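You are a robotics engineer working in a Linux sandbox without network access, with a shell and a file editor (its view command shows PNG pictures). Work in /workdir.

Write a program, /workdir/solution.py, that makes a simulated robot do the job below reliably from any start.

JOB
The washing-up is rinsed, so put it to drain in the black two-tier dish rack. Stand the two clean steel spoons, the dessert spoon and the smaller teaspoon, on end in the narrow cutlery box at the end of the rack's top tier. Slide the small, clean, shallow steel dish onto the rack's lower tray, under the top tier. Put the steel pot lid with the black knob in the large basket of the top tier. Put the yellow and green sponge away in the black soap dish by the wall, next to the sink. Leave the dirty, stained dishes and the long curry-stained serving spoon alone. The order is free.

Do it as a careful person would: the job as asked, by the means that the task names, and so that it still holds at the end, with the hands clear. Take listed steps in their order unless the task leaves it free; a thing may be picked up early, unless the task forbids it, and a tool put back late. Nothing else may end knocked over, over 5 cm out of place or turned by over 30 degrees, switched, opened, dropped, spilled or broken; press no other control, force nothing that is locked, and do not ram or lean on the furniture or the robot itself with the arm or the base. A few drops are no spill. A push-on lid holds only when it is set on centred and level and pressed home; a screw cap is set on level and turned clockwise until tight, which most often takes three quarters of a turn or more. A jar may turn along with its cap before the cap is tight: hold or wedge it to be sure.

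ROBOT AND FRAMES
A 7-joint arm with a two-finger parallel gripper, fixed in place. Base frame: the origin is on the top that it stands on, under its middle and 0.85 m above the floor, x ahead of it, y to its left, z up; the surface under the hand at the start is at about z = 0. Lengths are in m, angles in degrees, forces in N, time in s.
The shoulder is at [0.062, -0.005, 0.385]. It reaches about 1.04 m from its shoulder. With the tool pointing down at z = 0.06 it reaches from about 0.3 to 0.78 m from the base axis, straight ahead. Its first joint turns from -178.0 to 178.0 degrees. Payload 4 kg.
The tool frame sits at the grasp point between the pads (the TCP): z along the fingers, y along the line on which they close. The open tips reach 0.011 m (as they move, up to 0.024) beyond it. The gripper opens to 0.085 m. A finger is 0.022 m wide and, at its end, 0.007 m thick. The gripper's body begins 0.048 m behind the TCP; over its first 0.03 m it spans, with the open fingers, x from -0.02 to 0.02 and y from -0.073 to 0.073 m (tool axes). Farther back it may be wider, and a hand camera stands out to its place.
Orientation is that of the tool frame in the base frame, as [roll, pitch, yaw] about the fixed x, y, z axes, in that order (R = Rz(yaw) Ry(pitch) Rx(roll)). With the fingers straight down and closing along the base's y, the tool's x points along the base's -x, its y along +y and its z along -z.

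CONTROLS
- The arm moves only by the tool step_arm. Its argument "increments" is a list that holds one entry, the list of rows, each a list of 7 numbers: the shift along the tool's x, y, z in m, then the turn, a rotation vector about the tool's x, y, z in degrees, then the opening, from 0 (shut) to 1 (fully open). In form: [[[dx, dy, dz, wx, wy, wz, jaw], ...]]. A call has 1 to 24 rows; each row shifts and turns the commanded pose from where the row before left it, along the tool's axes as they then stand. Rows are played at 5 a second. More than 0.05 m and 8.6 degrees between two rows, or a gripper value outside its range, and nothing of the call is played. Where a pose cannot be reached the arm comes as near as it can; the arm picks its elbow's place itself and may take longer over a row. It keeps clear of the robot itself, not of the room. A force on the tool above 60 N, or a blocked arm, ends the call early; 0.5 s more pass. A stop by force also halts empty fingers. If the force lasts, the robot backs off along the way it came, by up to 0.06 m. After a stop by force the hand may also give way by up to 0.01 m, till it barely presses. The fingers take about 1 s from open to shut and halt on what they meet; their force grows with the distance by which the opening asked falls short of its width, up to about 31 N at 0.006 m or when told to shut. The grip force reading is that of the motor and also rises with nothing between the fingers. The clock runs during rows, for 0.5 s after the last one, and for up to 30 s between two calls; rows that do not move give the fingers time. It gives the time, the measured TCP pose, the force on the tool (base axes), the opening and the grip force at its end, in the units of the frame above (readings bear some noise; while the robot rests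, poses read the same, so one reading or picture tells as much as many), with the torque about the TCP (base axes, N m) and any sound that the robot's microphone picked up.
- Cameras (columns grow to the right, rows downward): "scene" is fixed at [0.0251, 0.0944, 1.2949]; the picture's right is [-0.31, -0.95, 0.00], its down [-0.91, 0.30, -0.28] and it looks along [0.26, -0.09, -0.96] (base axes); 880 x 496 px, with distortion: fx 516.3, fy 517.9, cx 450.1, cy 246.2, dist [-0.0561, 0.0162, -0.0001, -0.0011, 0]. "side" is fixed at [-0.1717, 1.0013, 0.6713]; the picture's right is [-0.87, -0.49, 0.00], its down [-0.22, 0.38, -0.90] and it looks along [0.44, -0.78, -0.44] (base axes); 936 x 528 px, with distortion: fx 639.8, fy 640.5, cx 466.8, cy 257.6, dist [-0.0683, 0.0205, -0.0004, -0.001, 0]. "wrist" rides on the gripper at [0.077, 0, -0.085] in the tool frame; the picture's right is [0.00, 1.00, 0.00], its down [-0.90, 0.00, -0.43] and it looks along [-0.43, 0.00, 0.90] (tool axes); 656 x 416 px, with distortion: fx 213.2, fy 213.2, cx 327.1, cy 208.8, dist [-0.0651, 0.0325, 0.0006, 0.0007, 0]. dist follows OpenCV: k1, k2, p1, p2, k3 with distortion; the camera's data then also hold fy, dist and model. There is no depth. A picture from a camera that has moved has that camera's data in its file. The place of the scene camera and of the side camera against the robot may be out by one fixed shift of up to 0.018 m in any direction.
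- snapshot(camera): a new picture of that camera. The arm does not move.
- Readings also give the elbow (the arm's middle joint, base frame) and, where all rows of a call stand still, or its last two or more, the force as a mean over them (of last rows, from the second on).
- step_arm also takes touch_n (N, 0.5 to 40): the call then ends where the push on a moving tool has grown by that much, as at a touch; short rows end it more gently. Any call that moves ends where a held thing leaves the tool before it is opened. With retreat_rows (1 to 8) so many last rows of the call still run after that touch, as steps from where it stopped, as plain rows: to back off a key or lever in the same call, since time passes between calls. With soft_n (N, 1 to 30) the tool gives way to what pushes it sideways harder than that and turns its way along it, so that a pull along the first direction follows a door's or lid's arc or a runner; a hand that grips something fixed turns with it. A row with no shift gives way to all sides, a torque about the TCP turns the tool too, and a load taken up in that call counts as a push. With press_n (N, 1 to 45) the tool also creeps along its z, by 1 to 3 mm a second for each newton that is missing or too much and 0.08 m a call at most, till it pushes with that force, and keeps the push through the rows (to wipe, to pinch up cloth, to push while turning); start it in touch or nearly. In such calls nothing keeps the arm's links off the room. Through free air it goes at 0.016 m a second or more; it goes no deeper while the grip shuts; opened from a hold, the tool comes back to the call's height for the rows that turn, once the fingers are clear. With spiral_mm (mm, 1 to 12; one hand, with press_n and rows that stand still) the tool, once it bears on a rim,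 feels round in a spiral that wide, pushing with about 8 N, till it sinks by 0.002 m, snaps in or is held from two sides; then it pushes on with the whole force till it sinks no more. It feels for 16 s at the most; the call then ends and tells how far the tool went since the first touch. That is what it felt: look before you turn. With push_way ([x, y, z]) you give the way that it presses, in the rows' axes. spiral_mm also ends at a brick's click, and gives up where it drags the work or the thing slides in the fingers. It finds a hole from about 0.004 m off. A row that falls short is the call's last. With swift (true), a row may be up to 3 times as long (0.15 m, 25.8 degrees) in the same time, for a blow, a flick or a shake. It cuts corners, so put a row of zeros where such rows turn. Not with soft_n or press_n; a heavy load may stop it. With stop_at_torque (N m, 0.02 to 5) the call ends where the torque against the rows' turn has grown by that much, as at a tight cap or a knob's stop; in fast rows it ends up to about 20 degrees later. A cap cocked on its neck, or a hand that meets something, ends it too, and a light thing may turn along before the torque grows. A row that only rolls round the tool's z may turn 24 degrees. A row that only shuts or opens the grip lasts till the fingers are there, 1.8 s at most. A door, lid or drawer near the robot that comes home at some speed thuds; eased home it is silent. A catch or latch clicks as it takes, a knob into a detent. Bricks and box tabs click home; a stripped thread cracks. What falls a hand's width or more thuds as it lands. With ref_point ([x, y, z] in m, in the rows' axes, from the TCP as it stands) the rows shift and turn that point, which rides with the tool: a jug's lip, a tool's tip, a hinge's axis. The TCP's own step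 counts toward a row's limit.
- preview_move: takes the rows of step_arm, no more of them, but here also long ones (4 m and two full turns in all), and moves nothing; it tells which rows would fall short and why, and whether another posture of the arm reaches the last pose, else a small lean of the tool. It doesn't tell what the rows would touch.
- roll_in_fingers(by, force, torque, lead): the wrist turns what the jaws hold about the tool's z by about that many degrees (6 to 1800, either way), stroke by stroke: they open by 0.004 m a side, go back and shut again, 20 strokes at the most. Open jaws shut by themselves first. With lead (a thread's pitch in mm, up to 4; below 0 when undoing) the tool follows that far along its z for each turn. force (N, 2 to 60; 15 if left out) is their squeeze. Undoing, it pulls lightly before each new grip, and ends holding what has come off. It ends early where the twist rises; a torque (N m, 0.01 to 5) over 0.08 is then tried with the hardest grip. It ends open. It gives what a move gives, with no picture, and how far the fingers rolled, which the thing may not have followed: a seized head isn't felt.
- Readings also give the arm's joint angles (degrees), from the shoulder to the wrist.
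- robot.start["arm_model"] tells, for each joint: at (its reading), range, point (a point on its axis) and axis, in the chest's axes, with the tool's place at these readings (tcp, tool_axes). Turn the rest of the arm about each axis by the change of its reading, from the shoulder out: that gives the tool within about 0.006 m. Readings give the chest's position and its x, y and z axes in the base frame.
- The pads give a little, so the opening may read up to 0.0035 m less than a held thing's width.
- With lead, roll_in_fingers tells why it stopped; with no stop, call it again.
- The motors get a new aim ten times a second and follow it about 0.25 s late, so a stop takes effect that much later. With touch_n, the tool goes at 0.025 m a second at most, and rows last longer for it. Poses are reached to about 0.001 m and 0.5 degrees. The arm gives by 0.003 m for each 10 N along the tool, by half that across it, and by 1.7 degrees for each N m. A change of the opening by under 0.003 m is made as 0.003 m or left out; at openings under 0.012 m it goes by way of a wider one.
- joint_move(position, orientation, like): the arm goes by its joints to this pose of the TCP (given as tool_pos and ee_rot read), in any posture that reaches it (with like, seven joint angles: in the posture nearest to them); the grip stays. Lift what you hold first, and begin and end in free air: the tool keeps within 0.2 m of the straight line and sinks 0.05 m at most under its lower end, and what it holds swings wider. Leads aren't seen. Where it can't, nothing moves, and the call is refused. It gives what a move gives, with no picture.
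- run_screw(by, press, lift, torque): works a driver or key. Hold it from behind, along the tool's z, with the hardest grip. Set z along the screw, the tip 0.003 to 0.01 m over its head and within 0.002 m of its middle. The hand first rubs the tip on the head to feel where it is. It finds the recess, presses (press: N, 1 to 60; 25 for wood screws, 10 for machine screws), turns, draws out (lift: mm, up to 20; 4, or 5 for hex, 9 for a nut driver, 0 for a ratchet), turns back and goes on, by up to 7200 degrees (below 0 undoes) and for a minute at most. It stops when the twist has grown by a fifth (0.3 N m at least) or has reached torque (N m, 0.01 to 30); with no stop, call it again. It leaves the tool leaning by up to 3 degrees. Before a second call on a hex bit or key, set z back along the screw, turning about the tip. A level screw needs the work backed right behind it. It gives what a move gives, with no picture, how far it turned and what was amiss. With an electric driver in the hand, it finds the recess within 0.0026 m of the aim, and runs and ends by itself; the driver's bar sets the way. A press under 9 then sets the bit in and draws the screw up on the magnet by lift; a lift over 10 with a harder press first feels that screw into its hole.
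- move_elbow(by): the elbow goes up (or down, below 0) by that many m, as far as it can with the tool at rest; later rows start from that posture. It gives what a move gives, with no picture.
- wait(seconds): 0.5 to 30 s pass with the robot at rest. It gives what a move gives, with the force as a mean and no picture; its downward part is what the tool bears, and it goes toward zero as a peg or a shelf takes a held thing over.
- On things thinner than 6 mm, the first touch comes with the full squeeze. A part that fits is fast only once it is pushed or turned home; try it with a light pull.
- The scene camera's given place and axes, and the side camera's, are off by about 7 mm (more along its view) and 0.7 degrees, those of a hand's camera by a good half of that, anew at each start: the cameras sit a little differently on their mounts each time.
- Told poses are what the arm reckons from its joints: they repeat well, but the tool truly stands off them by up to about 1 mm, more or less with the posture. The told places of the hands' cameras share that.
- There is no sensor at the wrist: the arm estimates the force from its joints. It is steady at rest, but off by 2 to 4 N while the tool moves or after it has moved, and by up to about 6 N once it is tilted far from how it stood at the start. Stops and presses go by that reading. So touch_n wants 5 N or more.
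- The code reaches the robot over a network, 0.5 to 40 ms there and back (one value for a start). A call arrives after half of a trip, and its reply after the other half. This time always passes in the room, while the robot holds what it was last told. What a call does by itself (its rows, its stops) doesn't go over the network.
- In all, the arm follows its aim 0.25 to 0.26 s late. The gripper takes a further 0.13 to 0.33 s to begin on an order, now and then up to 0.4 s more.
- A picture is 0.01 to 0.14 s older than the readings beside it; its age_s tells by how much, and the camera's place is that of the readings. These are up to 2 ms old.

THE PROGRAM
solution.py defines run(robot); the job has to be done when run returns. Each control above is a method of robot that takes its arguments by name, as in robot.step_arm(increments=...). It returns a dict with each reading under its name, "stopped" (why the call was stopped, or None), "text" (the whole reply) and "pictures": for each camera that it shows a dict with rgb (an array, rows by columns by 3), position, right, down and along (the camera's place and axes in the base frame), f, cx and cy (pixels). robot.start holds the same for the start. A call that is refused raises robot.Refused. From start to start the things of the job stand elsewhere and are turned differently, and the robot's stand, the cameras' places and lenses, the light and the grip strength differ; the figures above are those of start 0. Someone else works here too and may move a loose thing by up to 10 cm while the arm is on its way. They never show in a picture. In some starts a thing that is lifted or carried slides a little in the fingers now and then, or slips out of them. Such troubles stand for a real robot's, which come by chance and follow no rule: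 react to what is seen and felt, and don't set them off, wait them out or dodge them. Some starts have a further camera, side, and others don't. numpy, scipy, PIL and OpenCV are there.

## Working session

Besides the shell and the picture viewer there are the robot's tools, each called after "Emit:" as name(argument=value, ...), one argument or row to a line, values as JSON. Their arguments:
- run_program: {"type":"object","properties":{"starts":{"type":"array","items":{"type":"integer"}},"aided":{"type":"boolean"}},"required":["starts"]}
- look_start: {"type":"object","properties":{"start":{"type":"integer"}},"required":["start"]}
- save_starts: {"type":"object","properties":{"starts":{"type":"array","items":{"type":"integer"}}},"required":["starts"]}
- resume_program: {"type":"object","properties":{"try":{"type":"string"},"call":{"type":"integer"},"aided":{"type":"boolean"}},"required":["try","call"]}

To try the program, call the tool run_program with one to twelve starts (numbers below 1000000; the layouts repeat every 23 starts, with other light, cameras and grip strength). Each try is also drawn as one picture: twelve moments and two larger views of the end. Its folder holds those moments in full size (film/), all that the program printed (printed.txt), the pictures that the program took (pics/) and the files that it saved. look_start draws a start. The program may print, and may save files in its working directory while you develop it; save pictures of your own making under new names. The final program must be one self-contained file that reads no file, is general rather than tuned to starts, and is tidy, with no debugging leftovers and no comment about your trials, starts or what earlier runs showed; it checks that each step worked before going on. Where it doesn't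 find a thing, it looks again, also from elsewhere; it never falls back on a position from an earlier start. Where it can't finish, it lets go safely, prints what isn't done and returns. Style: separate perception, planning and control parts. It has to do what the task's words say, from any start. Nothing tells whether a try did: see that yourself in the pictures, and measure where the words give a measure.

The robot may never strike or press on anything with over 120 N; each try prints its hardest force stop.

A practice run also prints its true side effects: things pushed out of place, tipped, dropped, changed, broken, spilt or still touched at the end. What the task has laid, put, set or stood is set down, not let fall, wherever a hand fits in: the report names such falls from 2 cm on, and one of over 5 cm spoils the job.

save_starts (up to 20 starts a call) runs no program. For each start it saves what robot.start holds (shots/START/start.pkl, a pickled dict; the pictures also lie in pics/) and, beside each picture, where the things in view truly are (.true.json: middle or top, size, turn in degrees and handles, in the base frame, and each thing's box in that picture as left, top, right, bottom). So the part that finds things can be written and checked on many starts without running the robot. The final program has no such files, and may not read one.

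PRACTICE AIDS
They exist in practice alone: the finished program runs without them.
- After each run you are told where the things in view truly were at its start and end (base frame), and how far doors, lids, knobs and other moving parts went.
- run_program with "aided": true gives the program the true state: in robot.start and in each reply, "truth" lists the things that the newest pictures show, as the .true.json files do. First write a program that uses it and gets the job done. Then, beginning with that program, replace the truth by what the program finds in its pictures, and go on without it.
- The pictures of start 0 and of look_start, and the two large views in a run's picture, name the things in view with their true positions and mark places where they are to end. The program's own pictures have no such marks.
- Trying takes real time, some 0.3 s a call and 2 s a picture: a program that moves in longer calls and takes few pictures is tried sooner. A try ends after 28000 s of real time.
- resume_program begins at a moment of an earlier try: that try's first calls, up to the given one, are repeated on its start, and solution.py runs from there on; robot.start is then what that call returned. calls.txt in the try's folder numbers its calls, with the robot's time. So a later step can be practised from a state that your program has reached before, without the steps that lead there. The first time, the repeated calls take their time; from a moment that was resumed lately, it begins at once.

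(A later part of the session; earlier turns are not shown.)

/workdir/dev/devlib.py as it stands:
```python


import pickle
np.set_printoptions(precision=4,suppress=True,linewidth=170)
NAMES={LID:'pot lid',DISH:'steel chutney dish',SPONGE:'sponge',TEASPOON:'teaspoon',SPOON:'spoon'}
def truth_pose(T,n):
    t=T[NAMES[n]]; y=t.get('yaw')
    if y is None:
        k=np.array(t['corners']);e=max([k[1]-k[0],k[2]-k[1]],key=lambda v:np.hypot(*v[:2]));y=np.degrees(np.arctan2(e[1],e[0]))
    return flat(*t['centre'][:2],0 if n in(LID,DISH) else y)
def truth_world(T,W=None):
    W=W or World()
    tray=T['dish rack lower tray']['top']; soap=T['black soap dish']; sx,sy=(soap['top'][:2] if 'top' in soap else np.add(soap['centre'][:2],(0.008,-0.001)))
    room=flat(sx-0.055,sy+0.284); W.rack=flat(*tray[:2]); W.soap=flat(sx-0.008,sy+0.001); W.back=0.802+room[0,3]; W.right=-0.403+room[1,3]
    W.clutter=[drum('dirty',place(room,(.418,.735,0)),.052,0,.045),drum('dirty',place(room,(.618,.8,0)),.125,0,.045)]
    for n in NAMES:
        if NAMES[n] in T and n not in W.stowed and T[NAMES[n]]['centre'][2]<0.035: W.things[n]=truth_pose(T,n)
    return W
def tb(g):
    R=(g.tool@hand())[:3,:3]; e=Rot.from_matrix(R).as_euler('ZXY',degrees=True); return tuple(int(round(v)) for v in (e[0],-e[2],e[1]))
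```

```bash
cd /workdir; ls; ls dev dev/src runs; wc -l dev/src/* solution.py; cat dev/mk.sh
```

```text
__pycache__
dev
pics
runs
shots
solution.py
start0
dev:
a1.py
a2.py
base.py
base2.py
brief.py
cal.py
cam.py
devcls.py
devlib.py
e1.py
e10.py
e11.py
e2.py
e3.py
e4.py
e5.py
e6.py
e7.py
e8.py
e9.py
fake.py
fakeall.sh
he0.npy
kin.py
log.py
m1.png
m2.png
mk.sh
mont.py
p
src
src_v1
summ.py
summ.txt
summ2.py
t.py
t2.py
t3.py
t4.py
t5.py
t6.py
t7.py

dev/src:
00_head.py
10_view.py
12_things.py
14_eye.py
20_kin.py
22_plan.py
24_task.py
26_moves.py
30_arm.py
40_job.py

runs:
003_start0
004_start0
005_start0
006_start0
007_start0
008_start0
009_start0
010_start0
011_start0
012_start0
013_start0
014_start0
015_start0
016_start0
017_start0
018_start0
019_start0
020_start0
021_start0
022_start0
023_start1
023_start2
023_start3
023_start4
023_start5
023_start6
024_start3
024_start5
   135 dev/src/00_head.py
   221 dev/src/10_view.py
   237 dev/src/12_things.py
    61 dev/src/14_eye.py
   137 dev/src/20_kin.py
   142 dev/src/22_plan.py
   114 dev/src/24_task.py
   296 dev/src/26_moves.py
    86 dev/src/30_arm.py
   226 dev/src/40_job.py
  1749 solution.py
  3404 total
#!/bin/bash
# mk.sh -> final program; mk.sh dev -> with logging
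cd /workdir; cat dev/src/*.py > solution.py
if [ -n "$1" ]; then cat dev/devlib.py dev/log.py >> solution.py; fi
if [ -n "$2" ]; then cat "$2" >> solution.py; fi
python3 -m py_compile solution.py
```

```bash
cd /workdir; cat dev/src/40_job.py dev/src/30_arm.py; cat dev/log.py
```

```text
# Control: the job ---------------------------------------------------------------------------------

# Where the camera goes to look down on the furniture and on the open counter: x, y, z and heading.
FURNITURE_VIEWS = [(0.6, -0.16, 0.6, 180), (0.55, 0.02, 0.55, -110), (0.2, -0.24, 0.42, -150), (0.08, -0.25, 0.42, -150)]
COUNTER_VIEWS = [(0.3, 0.26, 0.3, -100), (0.46, 0.27, 0.3, -130), (0.65, 0.28, 0.3, 180), (0.66, 0.5, 0.3, -150),
                 (0.5, 0.46, 0.3, 160), (0.52, 0.66, 0.3, -140), (0.31, 0.62, 0.3, 180), (0.17, 0.43, 0.3, -170)]
GRIP_WIDTH = {LID: (0.015, 0.045), DISH: (0.0005, 0.015), SPONGE: (0.02, 0.06),
              TEASPOON: (0.0012, 0.015), SPOON: (0.002, 0.015)}
ORDER = (LID, DISH, SPONGE, TEASPOON, SPOON)


class Job:
    """Looks round, and then puts the things away one by one, checking each step."""
    ATTEMPTS = 10

    def __init__(self, robot):
        self.world = World()
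        self.planner = Planner(Kinematics(robot.start), self.world)
        self.strategy = Strategy(self.planner, self.world)
        self.eye = Eye(self.world)
        self.arm = Arm(robot, self.planner)
        self.left = dict.fromkeys(ORDER, "it was not got to")
        self.doubted = None

    def run(self):
        try:
            self.survey()
            for name in ORDER * 2:
                if name in self.left:
                    self.put_away(name)
            self.go_to_view((0.4, 0.25, 0.5), 180)
        except Trouble as trouble:
            print(f"Stopped: {trouble}.")
        for name, reason in self.left.items():
            print(f"Not done: the {name}, because {reason}.")
        if not self.left:
            print("Everything is put away.")

    # Looking

    def go_to_view(self, eye, heading, target=None):
        """Takes the camera to about a point. Returns False if it cannot get there."""
        postures = self.strategy.viewpoint(np.array(eye), heading, self.arm.joints, target)
        if postures is None:
            return False
        self.arm.travel(postures)
        self.arm.set_opening(FULL_OPENING)
        return True

    def look_from(self, stations, target=None):
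        """Views from those of the stations (x, y, z, heading) that can be reached."""
        views = []
        for *eye, heading in stations:
            try:
                if self.go_to_view(eye, heading, target):
                    views.append(self.arm.view())
            except Trouble as trouble:
                print(f"A view is left out: {trouble}.")
        if len(views) < 2:
            raise Trouble("the camera cannot be taken where it is needed")
        return views

    def survey(self):
        """Calibrates the camera, and finds the furniture, the things and what else is in the way."""
        views = self.look_from(FURNITURE_VIEWS + COUNTER_VIEWS)
        self.eye.calibrate(views)
        self.eye.find_furniture(views)
        if self.world.rack is None or self.world.soap is None:
            more = self.look_from(np.add(FURNITURE_VIEWS, (-0.04, 0.07, 0.03, 40)))
            self.eye.study(more)
            self.eye.find_furniture(more)
        for name in ORDER:
            self.eye.find_thing(name, views)
        self.eye.find_clutter(views)

    def search(self, name):
        """Looks for a thing all over the counter, if need be a second time from elsewhere."""
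        for aside in ((0, 0, 0, 0), (0.04, -0.07, -0.04, 35)):
            views = self.look_from(np.add(COUNTER_VIEWS, aside))
            self.eye.study(views)
            if self.eye.find_thing(name, views):
                return True
        return False

    def look_closely(self, name):
        """Looks for a thing, and for its neighbours, from three sides of where it was last seen."""
        last = self.world.things[name]
        heading = np.degrees(np.arctan2(-last[1, 3], -last[0, 3]))
        eyes = place(flat(*last[:2, 3], yaw_of(last)), [(0, 0.085, 0.2), (0.03, 0, 0.21), (0, -0.085, 0.2)])
        views = self.look_from([(*eye, heading) for eye in eyes], last[:3, 3])
        self.eye.study(views)
        for other, pose in list(self.world.things.items()):
            if other != name and np.linalg.norm((pose - last)[:2, 3]) < 0.2:
                self.eye.find_thing(other, views, near=pose)
        if not self.eye.find_thing(name, views, near=last):
            del self.world.things[name]

    def locate(self, name):
        """Finds out exactly where a thing lies now. Returns False if it is nowhere on the counter."""
        for _ in range(5):
            if name not in self.world.things and not self.search(name):
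                return False
            last = self.world.things[name]
            self.look_closely(name)
            if name in self.world.things and np.linalg.norm((self.world.things[name] - last)[:2, 3]) < 0.04:
                return True
        return name in self.world.things

    def confirm(self, name, pose, expected):
        """Checks that a picture shows a thing as expected, unless an earlier doubt about its pose proved idle."""
        if self.doubted is not None and np.abs(self.doubted - pose)[:2, 3].max() < 0.003:
            return
        if not self.eye.lies_at(name, self.arm.view(), expected):
            self.doubted = pose
            raise Trouble("it is not seen where it should be")

    # Handling

    def put_away(self, name):
        """Puts a thing in its place, trying anew after each trouble."""
        if (self.world.soap if name == SPONGE else self.world.rack) is None:
            self.left[name] = "its place was not found"
            return
        for _ in range(self.ATTEMPTS):
            try:
                if not self.locate(name):
                    if name not in self.world.stowed:
                        self.left[name] = "it was not found"
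                    return
                transfer = self.strategy.plan(name, self.arm.joints)
                if transfer is None:
                    self.left[name] = "the hand cannot get at it"
                    return
                self.move(name, transfer)
                if transfer.final:
                    self.check_place(name)
                    del self.left[name]
                    return
            except Trouble as trouble:
                print(f"Trouble with the {name}: {trouble}.")
                self.left[name] = str(trouble)

    def check_place(self, name):
        if self.strategy.gap([self.arm.pose], np.vstack(hand_spheres(FULL_OPENING))) > 0.005:
            self.arm.set_opening(FULL_OPENING)
        if not self.eye.in_place(name, self.arm.view()):
            raise Trouble("it is not seen in its place")

    def move(self, name, transfer):
        """Carries out a transfer. Whatever happens, the hand is empty and in free air afterwards."""
        pose, grasp = self.world.things[name], transfer.grasp
        self.arm.set_opening(grasp.opening)
        self.arm.travel(transfer.postures)
        if not len(self.planner.straight(self.arm.joints, transfer.way, slack=0.01)[0]):
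            raise Trouble("the arm did not take the planned posture")
        self.confirm(name, pose, pose)
        try:
            self.take(name, pose, grasp)
            self.require(name, self.arm.glide(*transfer.carry))
            self.set_down(name, transfer)
        except Trouble:
            self.back_out(name, pose, grasp)
            raise

    def holds(self, name):
        least, most = GRIP_WIDTH[name]
        return least < self.arm.width < most and "left the tool" not in (self.arm.stopped or "")

    def require(self, name, went_well=True):
        """Checks that the thing is still in the hand and that a motion went to its end."""
        if not self.holds(name):
            self.world.things[name] = flat(*self.arm.pose[:2, 3])
            raise Trouble("it is not in the hand")
        if not went_well:
            raise Trouble("something is in its way")

    def take(self, name, pose, grasp):
        """Goes down to a thing, grips it and lifts it. A spoon is gripped with the fingertips on the counter."""
        arm, grip = self.arm, pose @ grasp.tool
        if name in SPOON_LENGTH:
            if arm.glide(raised(grip, 0.006), touch=6):
                arm.glide(raised(grip, -0.005), step=0.0015, touch=5)
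        else:
            arm.glide(grip, touch=6)
        if arm.pose[2, 3] > grip[2, 3] + 0.005:
            raise Trouble("the fingers met something above it")
        if name != DISH:
            self.confirm(name, pose, pose)
        arm.set_opening(grasp.closed, rows=2)
        self.require(name)
        self.require(name, arm.glide(raised(grip, LIFT), step=0.015))

    def set_down(self, name, transfer):
        """Lowers the thing till it touches, lets go and draws the hand back."""
        arm, berth, grasp = self.arm, transfer.berth, transfer.grasp
        *approach, rest = (pose @ grasp.tool for pose in berth.way)
        free = arm.glide(*approach[1:], raised(rest, 0.012), touch=6)
        if free:
            # The light teaspoon would spring from the fingers if it were pressed onto the floor of the box.
            arm.glide(raised(rest, 0.002 if transfer.final and name == TEASPOON else -0.01), step=0.0015, touch=5)
        self.require(name, np.linalg.norm((arm.pose - rest)[:3, 3]) < 0.02)
        if arm.stopped:
            arm.glide(raised(arm.pose, 0.001))
        arm.set_opening(grasp.opening, rows=5)
        del self.world.things[name]
        (self.world.stowed if transfer.final else self.world.things)[name] = berth.way[-1]
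        if not arm.glide(*berth.way_out(arm.trail[-1]), step=0.012):
            raise Trouble("the hand met something on its way out")

    def back_out(self, name, pose, grasp):
        """After trouble, lays a held thing back where it was taken from, and brings the hand into free air."""
        arm, spheres = self.arm, np.vstack(hand_spheres(grasp.opening))
        if arm.opening == grasp.closed and self.holds(name):
            lifted = raised(pose @ grasp.tool, LIFT)
            arm.retrace(lambda tool: np.abs(tool - lifted).max() < 0.003)
            if self.holds(name):
                arm.trail = arm.trail[-1:]
                arm.glide(raised(arm.pose, lifted[2, 3] - LIFT + 0.002 - arm.pose[2, 3]), touch=5)
        arm.set_opening(grasp.opening, rows=3)
        arm.retrace(lambda tool: self.planner.hand_gap([tool], spheres)[0] > 0.035)


def run(robot):
    Job(robot).run()


# Control: the arm ---------------------------------------------------------------------------------

class Trouble(Exception):
    """A step did not go as planned."""


class Arm:
    """Moves the robot, and keeps track of its readings and of the poses that it was told to take."""

    def __init__(self, robot, planner):
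        self.robot, self.planner = robot, planner
        self.opening = FULL_OPENING
        self.note(robot.start)
        self.trail = [self.pose]

    def note(self, reply):
        self.pose = frame(reply["tool_pos"], Rot.from_euler("xyz", reply["ee_rot"], degrees=True).as_matrix())
        self.joints = np.radians(reply["joint angles"])
        self.width = reply["grip_width"]
        self.stopped = reply.get("stopped")

    def view(self):
        return View(self.robot.snapshot(camera="wrist")["pictures"]["wrist"], self.pose, self.width)

    def play(self, poses, **options):
        """Takes the tool through closely spaced poses in one call. Returns False if the call ended early."""
        steps = [inv(a) @ b for a, b in zip([self.trail[-1], *poses], poses)]
        rows = [[*step[:3, 3], *Rot.from_matrix(step[:3, :3]).as_rotvec(degrees=True), self.opening / FULL_OPENING]
                for step in steps]
        self.note(self.robot.step_arm(increments=[np.array(rows).tolist()], **options))
        if self.stopped:
            passed = np.argmin([np.abs(pose - self.pose)[:3].max() for pose in poses])
            poses = [*poses[:passed], self.pose]
        self.trail += poses
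        return not self.stopped

    def glide(self, *poses, step=0.03, degrees=7.0, touch=None):
        """Moves straight through the poses. Returns False if a touch or anything else ended it early."""
        way = through([self.trail[-1], *poses], step, degrees)[1:]
        options = {"touch_n": touch} if touch else {}
        return all(self.play(way[first:first + 24], **options) for first in range(0, len(way), 24))

    def retrace(self, enough=lambda pose: False):
        """Goes back the way that the tool has come since it last travelled, or until it is far enough."""
        back = [pose for pose in self.trail[::-1]]
        count = next((i for i, pose in enumerate(back) if enough(pose)), len(back) - 1)
        earlier = self.trail[:len(back) - count]
        if count and not self.glide(*back[1:count + 1]):
            return False
        self.trail = earlier
        return True

    def set_opening(self, opening, rows=1):
        if opening != self.opening:
            self.opening = opening
            self.play([self.trail[-1]] * rows)

    def travel(self, goals):
        """Takes the empty hand through free air to one of some postures, the first if it can."""
        for seed, goal in zip(range(6), itertools.cycle(goals[:3])):
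            way = self.planner.route(self.joints, goal, self.width, seed)
            try:
                for q in way or ():
                    self.swing(q)
            except self.robot.Refused:
                continue
            if way:
                return
        raise Trouble("no free way was found for the arm")

    def swing(self, q):
        """Goes straight in joint space, in parts short enough for the tool not to stray or sink."""
        kin = self.planner.kin
        tcp = kin.forward(np.linspace(self.joints, q, 11))[0][:, 7]
        stray = np.linalg.norm(tcp - np.linspace(tcp[0], tcp[-1], 11), axis=1).max()
        if stray > 0.1 or tcp[:, 2].min() < min(tcp[0, 2], tcp[-1, 2]) - 0.03:
            self.swing((self.joints + q) / 2)
        pose = kin.pose(q)
        self.note(self.robot.joint_move(
            position=pose[:3, 3].tolist(), like=np.degrees(q).tolist(),
            orientation=Rot.from_matrix(pose[:3, :3]).as_euler("xyz", degrees=True).tolist()))
        self.trail = [self.pose if self.stopped else pose]
        if self.stopped:
            raise Trouble(self.stopped)


# ---- dev logging (never used for control) ----
import time as _t
LOG=open('log.txt','w'); TR={}; SHOTS=[]; T0=_t.process_time(); NOW=[0]; TAG=['']
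def say(*a): print(f'[{NOW[0]:.0f}]',*a,file=LOG,flush=True)
_print=print
def print(*a,**k):
    _print(*a,**k)
    if 'file' not in k: say('!!',*a)
def upd(o):
    NOW[0]=o.get('time',NOW[0])
    for t in o.get('truth') or []: TR[t['name']]=dict(t,at=NOW[0])
def tru(n,tool=None):
    t=TR.get(NAMES[n])
    if not t: return ''
    return f"true {t['centre']} yaw {t.get('yaw')} tilt {t.get('tilt')}"+('' if tool is None else f" inhand {np.round(place(inv(tool),t['centre'])*1000).astype(int)}")+(' OLD' if t['at']<NOW[0] else '')
def wrap(cls,name,after=None,before=None):
    f=getattr(cls,name)
    def g(self,*a,**k):
        if before: before(self,*a,**k)
        r=f(self,*a,**k)
        if after: after(self,r,*a,**k)
        return r
    setattr(cls,name,g)
def _note(s,r,o):
    upd(o); s.reply=o
    if o.get('stopped') or o.get('sound'): say('   stop:',(o.get('stopped') or '')[:70],o.get('sound') or '',o['tool_pos'],o['wrist_force'],'w',o['grip_width'])
wrap(Arm,'note',_note)
def _view(s):
    o=s.robot.snapshot(camera='wrist'); upd(o)
    SHOTS.append(dict(pic=o['pictures']['wrist'],tag=TAG[0],cam='wrist',pose=s.pose.copy(),truth=o.get('truth'),w=s.width))
    return View(o['pictures']['wrist'],s.pose,s.width)
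Arm.view=_view
_sw=Arm.swing
def _swing(s,q):
    try: _sw(s,q)
    except s.robot.Refused as e: say('REFUSED',str(e)[:90],np.degrees(s.joints).round(),np.degrees(q).round()); raise
    if np.abs(s.joints-q).max()>.12: say('   posture off',np.degrees(s.joints-q).round(),np.degrees(q).round())
Arm.swing=_swing
def _ft(s,r,n,views,near=None):
    p=s.world.things.get(n); t=TR.get(NAMES[n]); e=''
    if r and t: e=f"err {np.round((p[:2,3]-t['centre'][:2])*1000,1)}"+(f" {wrapped(yaw_of(p)-t['yaw']):.1f} tilt {t.get('tilt')}" if n not in (LID,DISH) and t.get('yaw') is not None else '')
    say('  find',n,len(views),f'#{len(SHOTS)}',(f"{p[:2,3].round(3)} {yaw_of(p):.0f} up {p[2,1]:.1f},{p[2,2]:.1f} lik {LIK.get(n)} "+e) if r else f'NOT FOUND lik {LIK.get(n)} '+tru(n))
wrap(Eye,'find_thing',_ft)
LIK={}; _sg=sightings
def sightings(n,*a):
    r=_sg(n,*a); LIK[n]=[round(float(x[1]),2) for x in r]; return r
wrap(Eye,'find_furniture',lambda s,r,v:say('furniture',round(s.world.back,3),round(s.world.right,3),*[None if p is None else (p[:2,3].round(3),round(float(yaw_of(p)),1)) for p in (s.world.rack,s.world.soap)],LIK,s.counter.correction.round(4)))
wrap(Eye,'find_clutter',lambda s,r,v:say('clutter',[(*c.pose[:2,3].round(2).tolist(),round(float(c.radius),2)) for c in s.world.clutter]))
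_cl=climb; LAST=[0]
def climb(*a,**k):
    r=_cl(*a,**k); LAST[0]=r[1]; return r
wrap(Eye,'lies_at',lambda s,r,n,v,p,play=.002:say('  lies_at',n,f'#{len(SHOTS)-1}',r,round(float(LAST[0]),2),tru(n)))
wrap(Eye,'in_place',lambda s,r,n,v:say('  in_place',n,f'#{len(SHOTS)-1}',r,round(float(LAST[0]),2),'want',s.world.stowed[n][:3,3].round(3),tru(n)))
def _pl(s,t,n,q):
    if t is None: say('PLAN',n,'NONE'); return
    r=inv(s.world.rack)@t.berth.way[-1] if t.final else t.berth.way[-1]
    say('PLAN',n,'final' if t.final else 'STAGE',t.grasp.kind,'head',round(yaw_of(t.way[0]@hand())),'->',round(yaw_of(t.way[-1]@hand())),'berth',r[:2,3].round(3),len(t.postures),'p',np.degrees(t.postures[0]).round(),f'cpu {_t.process_time()-T0:.0f}')
wrap(Strategy,'plan',_pl)
def _tag(x):
    def f(s,*a,**k): TAG[0]=x+' '+(a[0] if a and isinstance(a[0],str) else '')
    return f
for _n in ('survey','search','look_closely','move','take','check_place'): wrap(Job,_n,before=_tag(_n))
wrap(Job,'take',lambda s,r,n,p,g:say('  lifted',n,'w',s.arm.width,tru(n,s.arm.pose),'nominal',np.round(inv(g.tool)[:3,3]*1000).astype(int)))
wrap(Job,'set_down',lambda s,r,n,t:say('  down',n,tru(n)),lambda s,n,t:say('  above',n,'w',s.arm.width,tru(n,s.arm.pose)))
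wrap(Job,'back_out',lambda s,r,n,*a:say('  backed out',s.arm.pose[:3,3],tru(n)))
def _so(s,o,rows=1):
    if rows==5: say('  release at',s.pose[:3,3],'F',s.reply['wrist_force'],'w',s.width)
wrap(Arm,'set_opening',before=_so)
def run(robot):
    try: Job(robot).run()
    finally:
        say('end cpu',round(_t.process_time()-T0),'pics',len(SHOTS)); pickle.dump(SHOTS,open('shots.pkl','wb'))
```

```bash
cd /workdir; cat dev/src/00_head.py dev/src/14_eye.py dev/src/24_task.py
```

```text
"""Puts the rinsed washing-up in the dish rack and the sponge in the soap dish.

Perception finds the furniture and the things with the hand's camera, planning chooses grasps and
collision-free motions, and control carries them out and checks each step.
Lengths are in metres and poses are 4 x 4 matrices in the base frame.
"""
import itertools
from dataclasses import dataclass, field, replace

import cv2
import numpy as np
from scipy.spatial.transform import Rotation as Rot

# Geometry ---------------------------------------------------------------------------------------

X, Y, Z = np.eye(3)
inv = np.linalg.inv


def unit(v):
    v = np.asarray(v, float)
    return v / np.maximum(np.linalg.norm(v, axis=-1, keepdims=True), 1e-12)


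def spin(axis, angle):
    """Rotation matrices about a unit axis by angles in radians (any batch shape)."""
    x, y, z = axis
    k = np.array([[0, -z, y], [z, 0, -x], [-y, x, 0]], float)
    a = np.asarray(angle, float)[..., None, None]
    return np.eye(3) + np.sin(a) * k + (1 - np.cos(a)) * (k @ k)


def frame(position=(0, 0, 0), rotation=np.eye(3)):
    pose = np.eye(4)
    pose[:3, :3], pose[:3, 3] = rotation, position
    return pose


def shift(x=0.0, y=0.0, z=0.0):
    return frame((x, y, z))


def turn(axis, degrees):
    return frame(rotation=spin(axis, np.radians(degrees)))


def flat(x, y, yaw=0.0, z=0.0):
    """The pose of a thing that stands level."""
    return shift(x, y, z) @ turn(Z, yaw)


def yaw_of(pose):
    return np.degrees(np.arctan2(pose[1, 0], pose[0, 0]))


def wrapped(degrees):
    return (degrees + 180) % 360 - 180


def place(pose, points):
    """Points given in a pose's own axes, in the base frame."""
    return np.asarray(points, float) @ pose[:3, :3].T + pose[:3, 3]


def hand(heading=0.0, tilt=0.0, bank=0.0):
    """The tool's orientation, in degrees. The camera looks toward the heading. A positive tilt swings
    the fingers from straight down toward the heading (camera below), a positive bank to its left."""
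    return turn(Z, heading) @ turn(X, bank) @ turn(Y, -tilt) @ np.diag([-1.0, 1.0, -1.0, 1.0])


def between(a, b, step=0.01, degrees=3.0):
    """Evenly spaced poses on the straight way from a to b, without a."""
    move, twist = b[:3, 3] - a[:3, 3], Rot.from_matrix(a[:3, :3].T @ b[:3, :3]).as_rotvec()
    count = int(np.ceil(max(np.linalg.norm(move) / step, np.degrees(np.linalg.norm(twist)) / degrees, 1) - 1e-6))
    return [frame(a[:3, 3] + t * move, a[:3, :3] @ Rot.from_rotvec(t * twist).as_matrix())
            for t in np.arange(1, count + 1) / count]


def through(poses, step=0.01, degrees=3.0):
    """Evenly spaced poses on the straight ways through some poses."""
    return [poses[0]] + [pose for a, b in zip(poses, poses[1:]) for pose in between(a, b, step, degrees)]


def raised(pose, by):
    return shift(z=by) @ pose


def nudge(numbers):
    """The small motions that rows of six numbers stand for: a shift and a rotation vector."""
    motion = np.tile(np.eye(4), (*np.shape(numbers)[:-1], 1, 1))
    motion[..., :3, 3], motion[..., :3, :3] = numbers[..., :3], Rot.from_rotvec(numbers[..., 3:]).as_matrix()
    return motion


def least(costs, size, rounds, count):
    """Numbers, each of about 0 +- 1, with the least cost, by drawing trials ever closer to the best ones."""
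    rng = np.random.default_rng(0)
    middle, shape = np.zeros(size), np.eye(size)
    for _ in range(rounds):
        trials = middle + rng.normal(size=(count, size)) @ np.linalg.cholesky(shape).T
        best = trials[np.argsort(costs(trials))[:count // 6]]
        gain = best.mean(0) - middle
        middle, shape = middle + gain, 0.25 * shape + 0.75 * (np.cov(best.T) + 0.4 * np.outer(gain, gain))
    return middle


# What the things look like ------------------------------------------------------------------------

LID, DISH, SPONGE, TEASPOON, SPOON = "pot lid", "steel dish", "sponge", "teaspoon", "dessert spoon"
LID_RADIUS, LID_HEIGHT, KNOB_RADIUS, KNOB_LEVEL = 0.106, 0.056, 0.018, 0.049
DISH_RADIUS, DISH_HEIGHT = 0.046, 0.03
SPONGE_SIZE = (0.09, 0.06, 0.032)
SPOON_LENGTH = {TEASPOON: 0.14, SPOON: 0.189}
# Stations along a spoon from the handle's end to the bowl's tip: place, half width and height, in lengths.
SPOON_SHAPE = np.array([[-0.494, 0.018, 0.008], [-0.48, 0.029, 0.008], [-0.42, 0.031, 0.008], [-0.3, 0.028, 0.016],
                        [-0.13, 0.022, 0.048], [0.0, 0.018, 0.069], [0.135, 0.017, 0.09], [0.185, 0.03, 0.08],
                        [0.226, 0.08, 0.072], [0.265, 0.1, 0.069], [0.306, 0.106, 0.068], [0.386, 0.098, 0.068],
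                        [0.456, 0.066, 0.07], [0.49, 0.038, 0.072], [0.504, 0.008, 0.073]])
# How a spoon can come to rest: hollow side up, rolled to either side, or upside down.
SPOON_RESTS = {name: [np.eye(4), turn(X, 17), turn(X, -17), shift(z=0.105 * length) @ turn(Y, 4) @ turn(X, 180)]
               for name, length in SPOON_LENGTH.items()}
# The rack, in its own frame: x from its open front to its back, y toward the cutlery box.
RACK, SOAP_DISH = "dish rack", "soap dish"
RACK_HALF, RACK_TOP, TIER_FLOOR, TRAY_FLOOR, RIB_TOP = (0.1455, 0.2455), 0.273, 0.179, 0.033, 0.217
DIVIDER, DIVIDER_TOP, BOX_END, BASKET_MIDDLE = 0.13, 0.2704, 0.229, -0.048
# The rim of the fish-shaped soap dish, whose tail points along its x, and the scouring pad in it.
SOAP_RIM = [(0.146, 0.032), (0.118, 0.055), (0.075, 0.078), (0.03, 0.093), (-0.01, 0.097), (-0.055, 0.088),
            (-0.095, 0.06), (-0.123, 0.025), (-0.155, -0.045), (-0.125, -0.078), (-0.065, -0.093), (0, -0.096),
            (0.065, -0.093), (0.118, -0.078), (0.154, -0.06), (0.143, -0.035), (0.138, -0.003)]
SOAP_TOP, SOAP_PAD = 0.05, flat(0.042, -0.006, 8, 0.016)


def spoon_point(name, along):
    """The point of a spoon's shaft or rim that lies so many lengths from its middle toward its tip."""
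    return SPOON_LENGTH[name] * np.array([along, 0, np.interp(along, SPOON_SHAPE[:, 0], SPOON_SHAPE[:, 2])])


class Eye:
    """Keeps the record of the world in line with what the views show."""

    def __init__(self, world):
        self.world, self.counter = world, Counter()

    def calibrate(self, views):
        for reach in (12, 4):
            self.counter.calibrate(views, reach)
        self.counter.take_in(views)

    def study(self, views):
        self.counter.take_in([self.counter.register(view) for view in views])

    def clear_of(self, names, margin, points):
        """Whether points lie over the counter, with a margin to the solids of some names."""
        solids = [solid for solid in self.world.solids() if solid.name in names]
        return distance(solids, points * [1, 1, 0] + 0.005 * Z).min(0).reshape(points.shape[:-1]) > margin

    def find_furniture(self, views):
        """Looks for the walls, the rack and the soap dish."""
        world = self.world
        world.back = wall_foot(views, 0, np.arange(0.65, 0.95, 0.001), np.arange(0.15, 0.65, 0.01)) or world.back
        world.right = wall_foot([view for view in views if view.tool[1, 3] < 0.15], 1,
                                np.arange(-0.55, -0.3, 0.001), np.arange(-0.1, 0.4, 0.01)) or world.right
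        if world.rack is None:
            world.rack = find(RACK, views, lambda points: points[..., 0] > 0.3)
        if world.soap is None:
            world.soap = find(SOAP_DISH, views, lambda points: points[..., 1] < 0)

    def find_thing(self, name, views, near=None):
        """Looks for a thing on the counter, or only near a pose. Returns whether it was found."""
        def allowed(points):
            close = near is None or np.linalg.norm(points[..., :2] - near[:2, 3], axis=-1) < 0.16
            return close & self.clear_of(("wall", "tray floor", "soap dish"), 0.008, points)

        pose = find(name, views, allowed)
        if pose is not None:
            self.world.things[name] = pose
            self.world.stowed.pop(name, None)
        return pose is not None

    def find_clutter(self, views):
        """Takes whatever else stands on the open counter beside the rack as in the way."""
        def allowed(points):
            beside = (points[..., 0] > 0.15) & (points[..., 1] > 0.25)
            return beside & self.clear_of(("wall", "tray floor", *self.world.things), 0.025, points)

        self.world.clutter = [drum("clutter", circle, circle[2], 0, 0.045) for circle in blobs(views, allowed)]

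    def lies_at(self, name, view, pose, play=0.002):
        return lies_at(name, self.counter.register(view), pose, play)

    def in_place(self, name, view):
        """Whether a view shows a thing where it was put away."""
        pose = self.world.stowed[name]
        if name in SPOON_LENGTH:
            return stands_at(name, self.counter.register(view), pose)
        return self.lies_at(name, view, pose, play=0.006)


# Planning: the kitchen ----------------------------------------------------------------------------

def room_solids(back, right):
    """The counter and what is fixed to the walls, given the x of the back wall and the y of the right one."""
    corner = flat(back, right)
    return [box("counter", corner, (-3, 3), (-3, 3), (-1, 0)),
            box("wall", corner, (0, 1), (-3, 3), (0, 2)),
            box("wall", corner, (-3, 3), (-1, 0.008), (0, 2)),
            box("wall fittings", corner, (-0.752, -0.442), (-1, 0.028), (0.25, 0.57)),
            box("tap", corner, (-1.4, -1.0), (0, 0.253), (0, 0.45)),
            box("shelf", corner, (-0.327, 0), (0.693, 3), (0.675, 1)),
            box("shelf", corner, (-0.142, 0), (0.803, 3), (0.59, 1))]


def soap_solids(soap):
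    return [box("soap dish", soap, (-0.157, 0.157), (-0.1, 0.1), (0, SOAP_TOP)),
            drum("bottle", place(soap, (-0.064, -0.013, 0)), 0.03, 0, 0.17)]


def rack_solids(rack):
    length = (-0.246, 0.246)
    solids = [box("tier floor", rack, (-0.119, 0.119), length, (0.175, TIER_FLOOR)),
              box("tray floor", rack, (-0.14, 0.14), length, (0, TRAY_FLOOR)),
              box("ribs", rack, (-0.045, 0.045), (-0.22, 0.12), (TIER_FLOOR, RIB_TOP)),
              box("rack", rack, (-0.13, 0.13), (DIVIDER - 0.007, DIVIDER), (TIER_FLOOR, 0.271))]
    for s in (-1, 1):
        solids += [box("rack", rack, (s * 0.122, s * 0.128), length, (0.175, 0.22)),
                   box("rack", rack, (s * 0.126, s * 0.133), length, (0.21, RACK_TOP)),
                   box("rack", rack, (s * 0.13, s * 0.146), length, (0.252, RACK_TOP)),
                   box("rack", rack, (-0.146, 0.146), (s * 0.223, s * 0.246), (0, 0.22)),
                   box("rack", rack, (-0.146, 0.146), (s * 0.228, s * 0.246), (0.21, RACK_TOP)),
                   box("tray rim", rack, (s * 0.129, s * 0.146), length, (0, 0.047))]
    return solids


def footing(name, pose):
    """The level frame on the ground under a thing, which may lie askew or upside down."""
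    spheres = thing_spheres(name)
    lowest = (place(pose, spheres[:, :3])[:, 2] - spheres[:, 3]).min()
    return flat(*pose[:2, 3], yaw_of(pose), lowest if lowest > 0.008 else 0)


def thing_solids(name, pose):
    """The room that a thing takes up."""
    level = footing(name, pose)
    centre, z = level[:3, 3], level[2, 3]
    if name == LID:
        return [drum(name, centre, radius, z, z + height)
                for radius, height in ((LID_RADIUS, 0.012), (0.07, 0.022), (0.021, LID_HEIGHT))]
    if name == DISH:
        return [drum(name, centre, DISH_RADIUS, z, z + DISH_HEIGHT)]
    if name == SPONGE:
        return [Solid(name, level, np.divide(SPONGE_SIZE[:2], 2), z, z + SPONGE_SIZE[2])]
    n = SPOON_LENGTH[name]
    if abs(pose[2, 0]) > 0.5:
        shaft = place(pose, np.outer(np.linspace(-0.5, 0.3, 7), n * X))
        return [drum(name, p, 0.011, p[2] - 0.025, p[2] + 0.003) for p in shaft]
    return [box(name, level, (-0.5 * n, 0.2 * n), (-0.03 * n, 0.03 * n), (z, z + 0.12 * n)),
            box(name, level, (0.2 * n, 0.5 * n), (-0.1 * n, 0.1 * n), (z, z + 0.1 * n))]


def thing_spheres(name):
    """Spheres (x, y, z, radius) that outline a thing in its own frame."""
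    def beads(radius, z, size, count):
        return np.c_[ring(radius - size, z, count), np.full(count, size)]

    if name == LID:
        return np.vstack([beads(LID_RADIUS, 0.007, 0.007, 30), beads(0.06, 0.01, 0.01, 10)])
    if name == DISH:
        return np.vstack([beads(DISH_RADIUS, 0.025, 0.005, 14), beads(0.04, 0.005, 0.005, 14)])
    if name == SPONGE:
        return np.array([(x, y, z, 0.008) for x in np.linspace(-0.038, 0.038, 4)
                         for y in (-0.023, 0, 0.023) for z in (0.008, 0.024)])
    shape = SPOON_SHAPE * SPOON_LENGTH[name]
    edge = [(x, side * max(half - 0.003, 0), z, 0.003) for x, half, z in shape for side in (-1, 1)]
    return np.array(edge + [(0.33 * SPOON_LENGTH[name], 0, 0.008, 0.008)])


@dataclass
class World:
    """What is known of the kitchen: the walls, the rack, the soap dish, the things and other clutter."""
    back: float = 0.74
    right: float = -0.388
    rack: np.ndarray = None
    soap: np.ndarray = None
    things: dict = field(default_factory=dict)
    stowed: dict = field(default_factory=dict)
    clutter: list = field(default_factory=list)
    built: tuple = ((), [])

    def solids(self):
        """All that is in the way. The list is built anew only when something has changed."""
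        poses = {**self.things, **self.stowed}
        state = (self.back, self.right, self.rack, self.soap, self.clutter, *poses.values())
        if list(map(id, state)) != list(map(id, self.built[0])):
            solids = self.furniture() + self.clutter
            for name, pose in poses.items():
                solids += thing_solids(name, pose)
            self.built = state, solids
        return self.built[1]

    def furniture(self):
        """The fixed solids. Generous boxes stand in for what has not been seen."""
        solids = room_solids(self.back, self.right) + [box("unseen", np.eye(4), (0.1, 2), (0.83, 2), (0, 0.18))]
        if self.rack is None:
            solids.append(box("rack", np.eye(4), (0.36, 1), (-1, 0.13), (0, 0.28)))
        else:
            solids += rack_solids(self.rack)
        if self.soap is None:
            solids.append(box("soap dish", np.eye(4), (-0.2, 0.25), (-1, -0.17), (0, 0.18)))
            return solids + room_solids(self.back, self.right - 0.07)
        return solids + soap_solids(self.soap)
```

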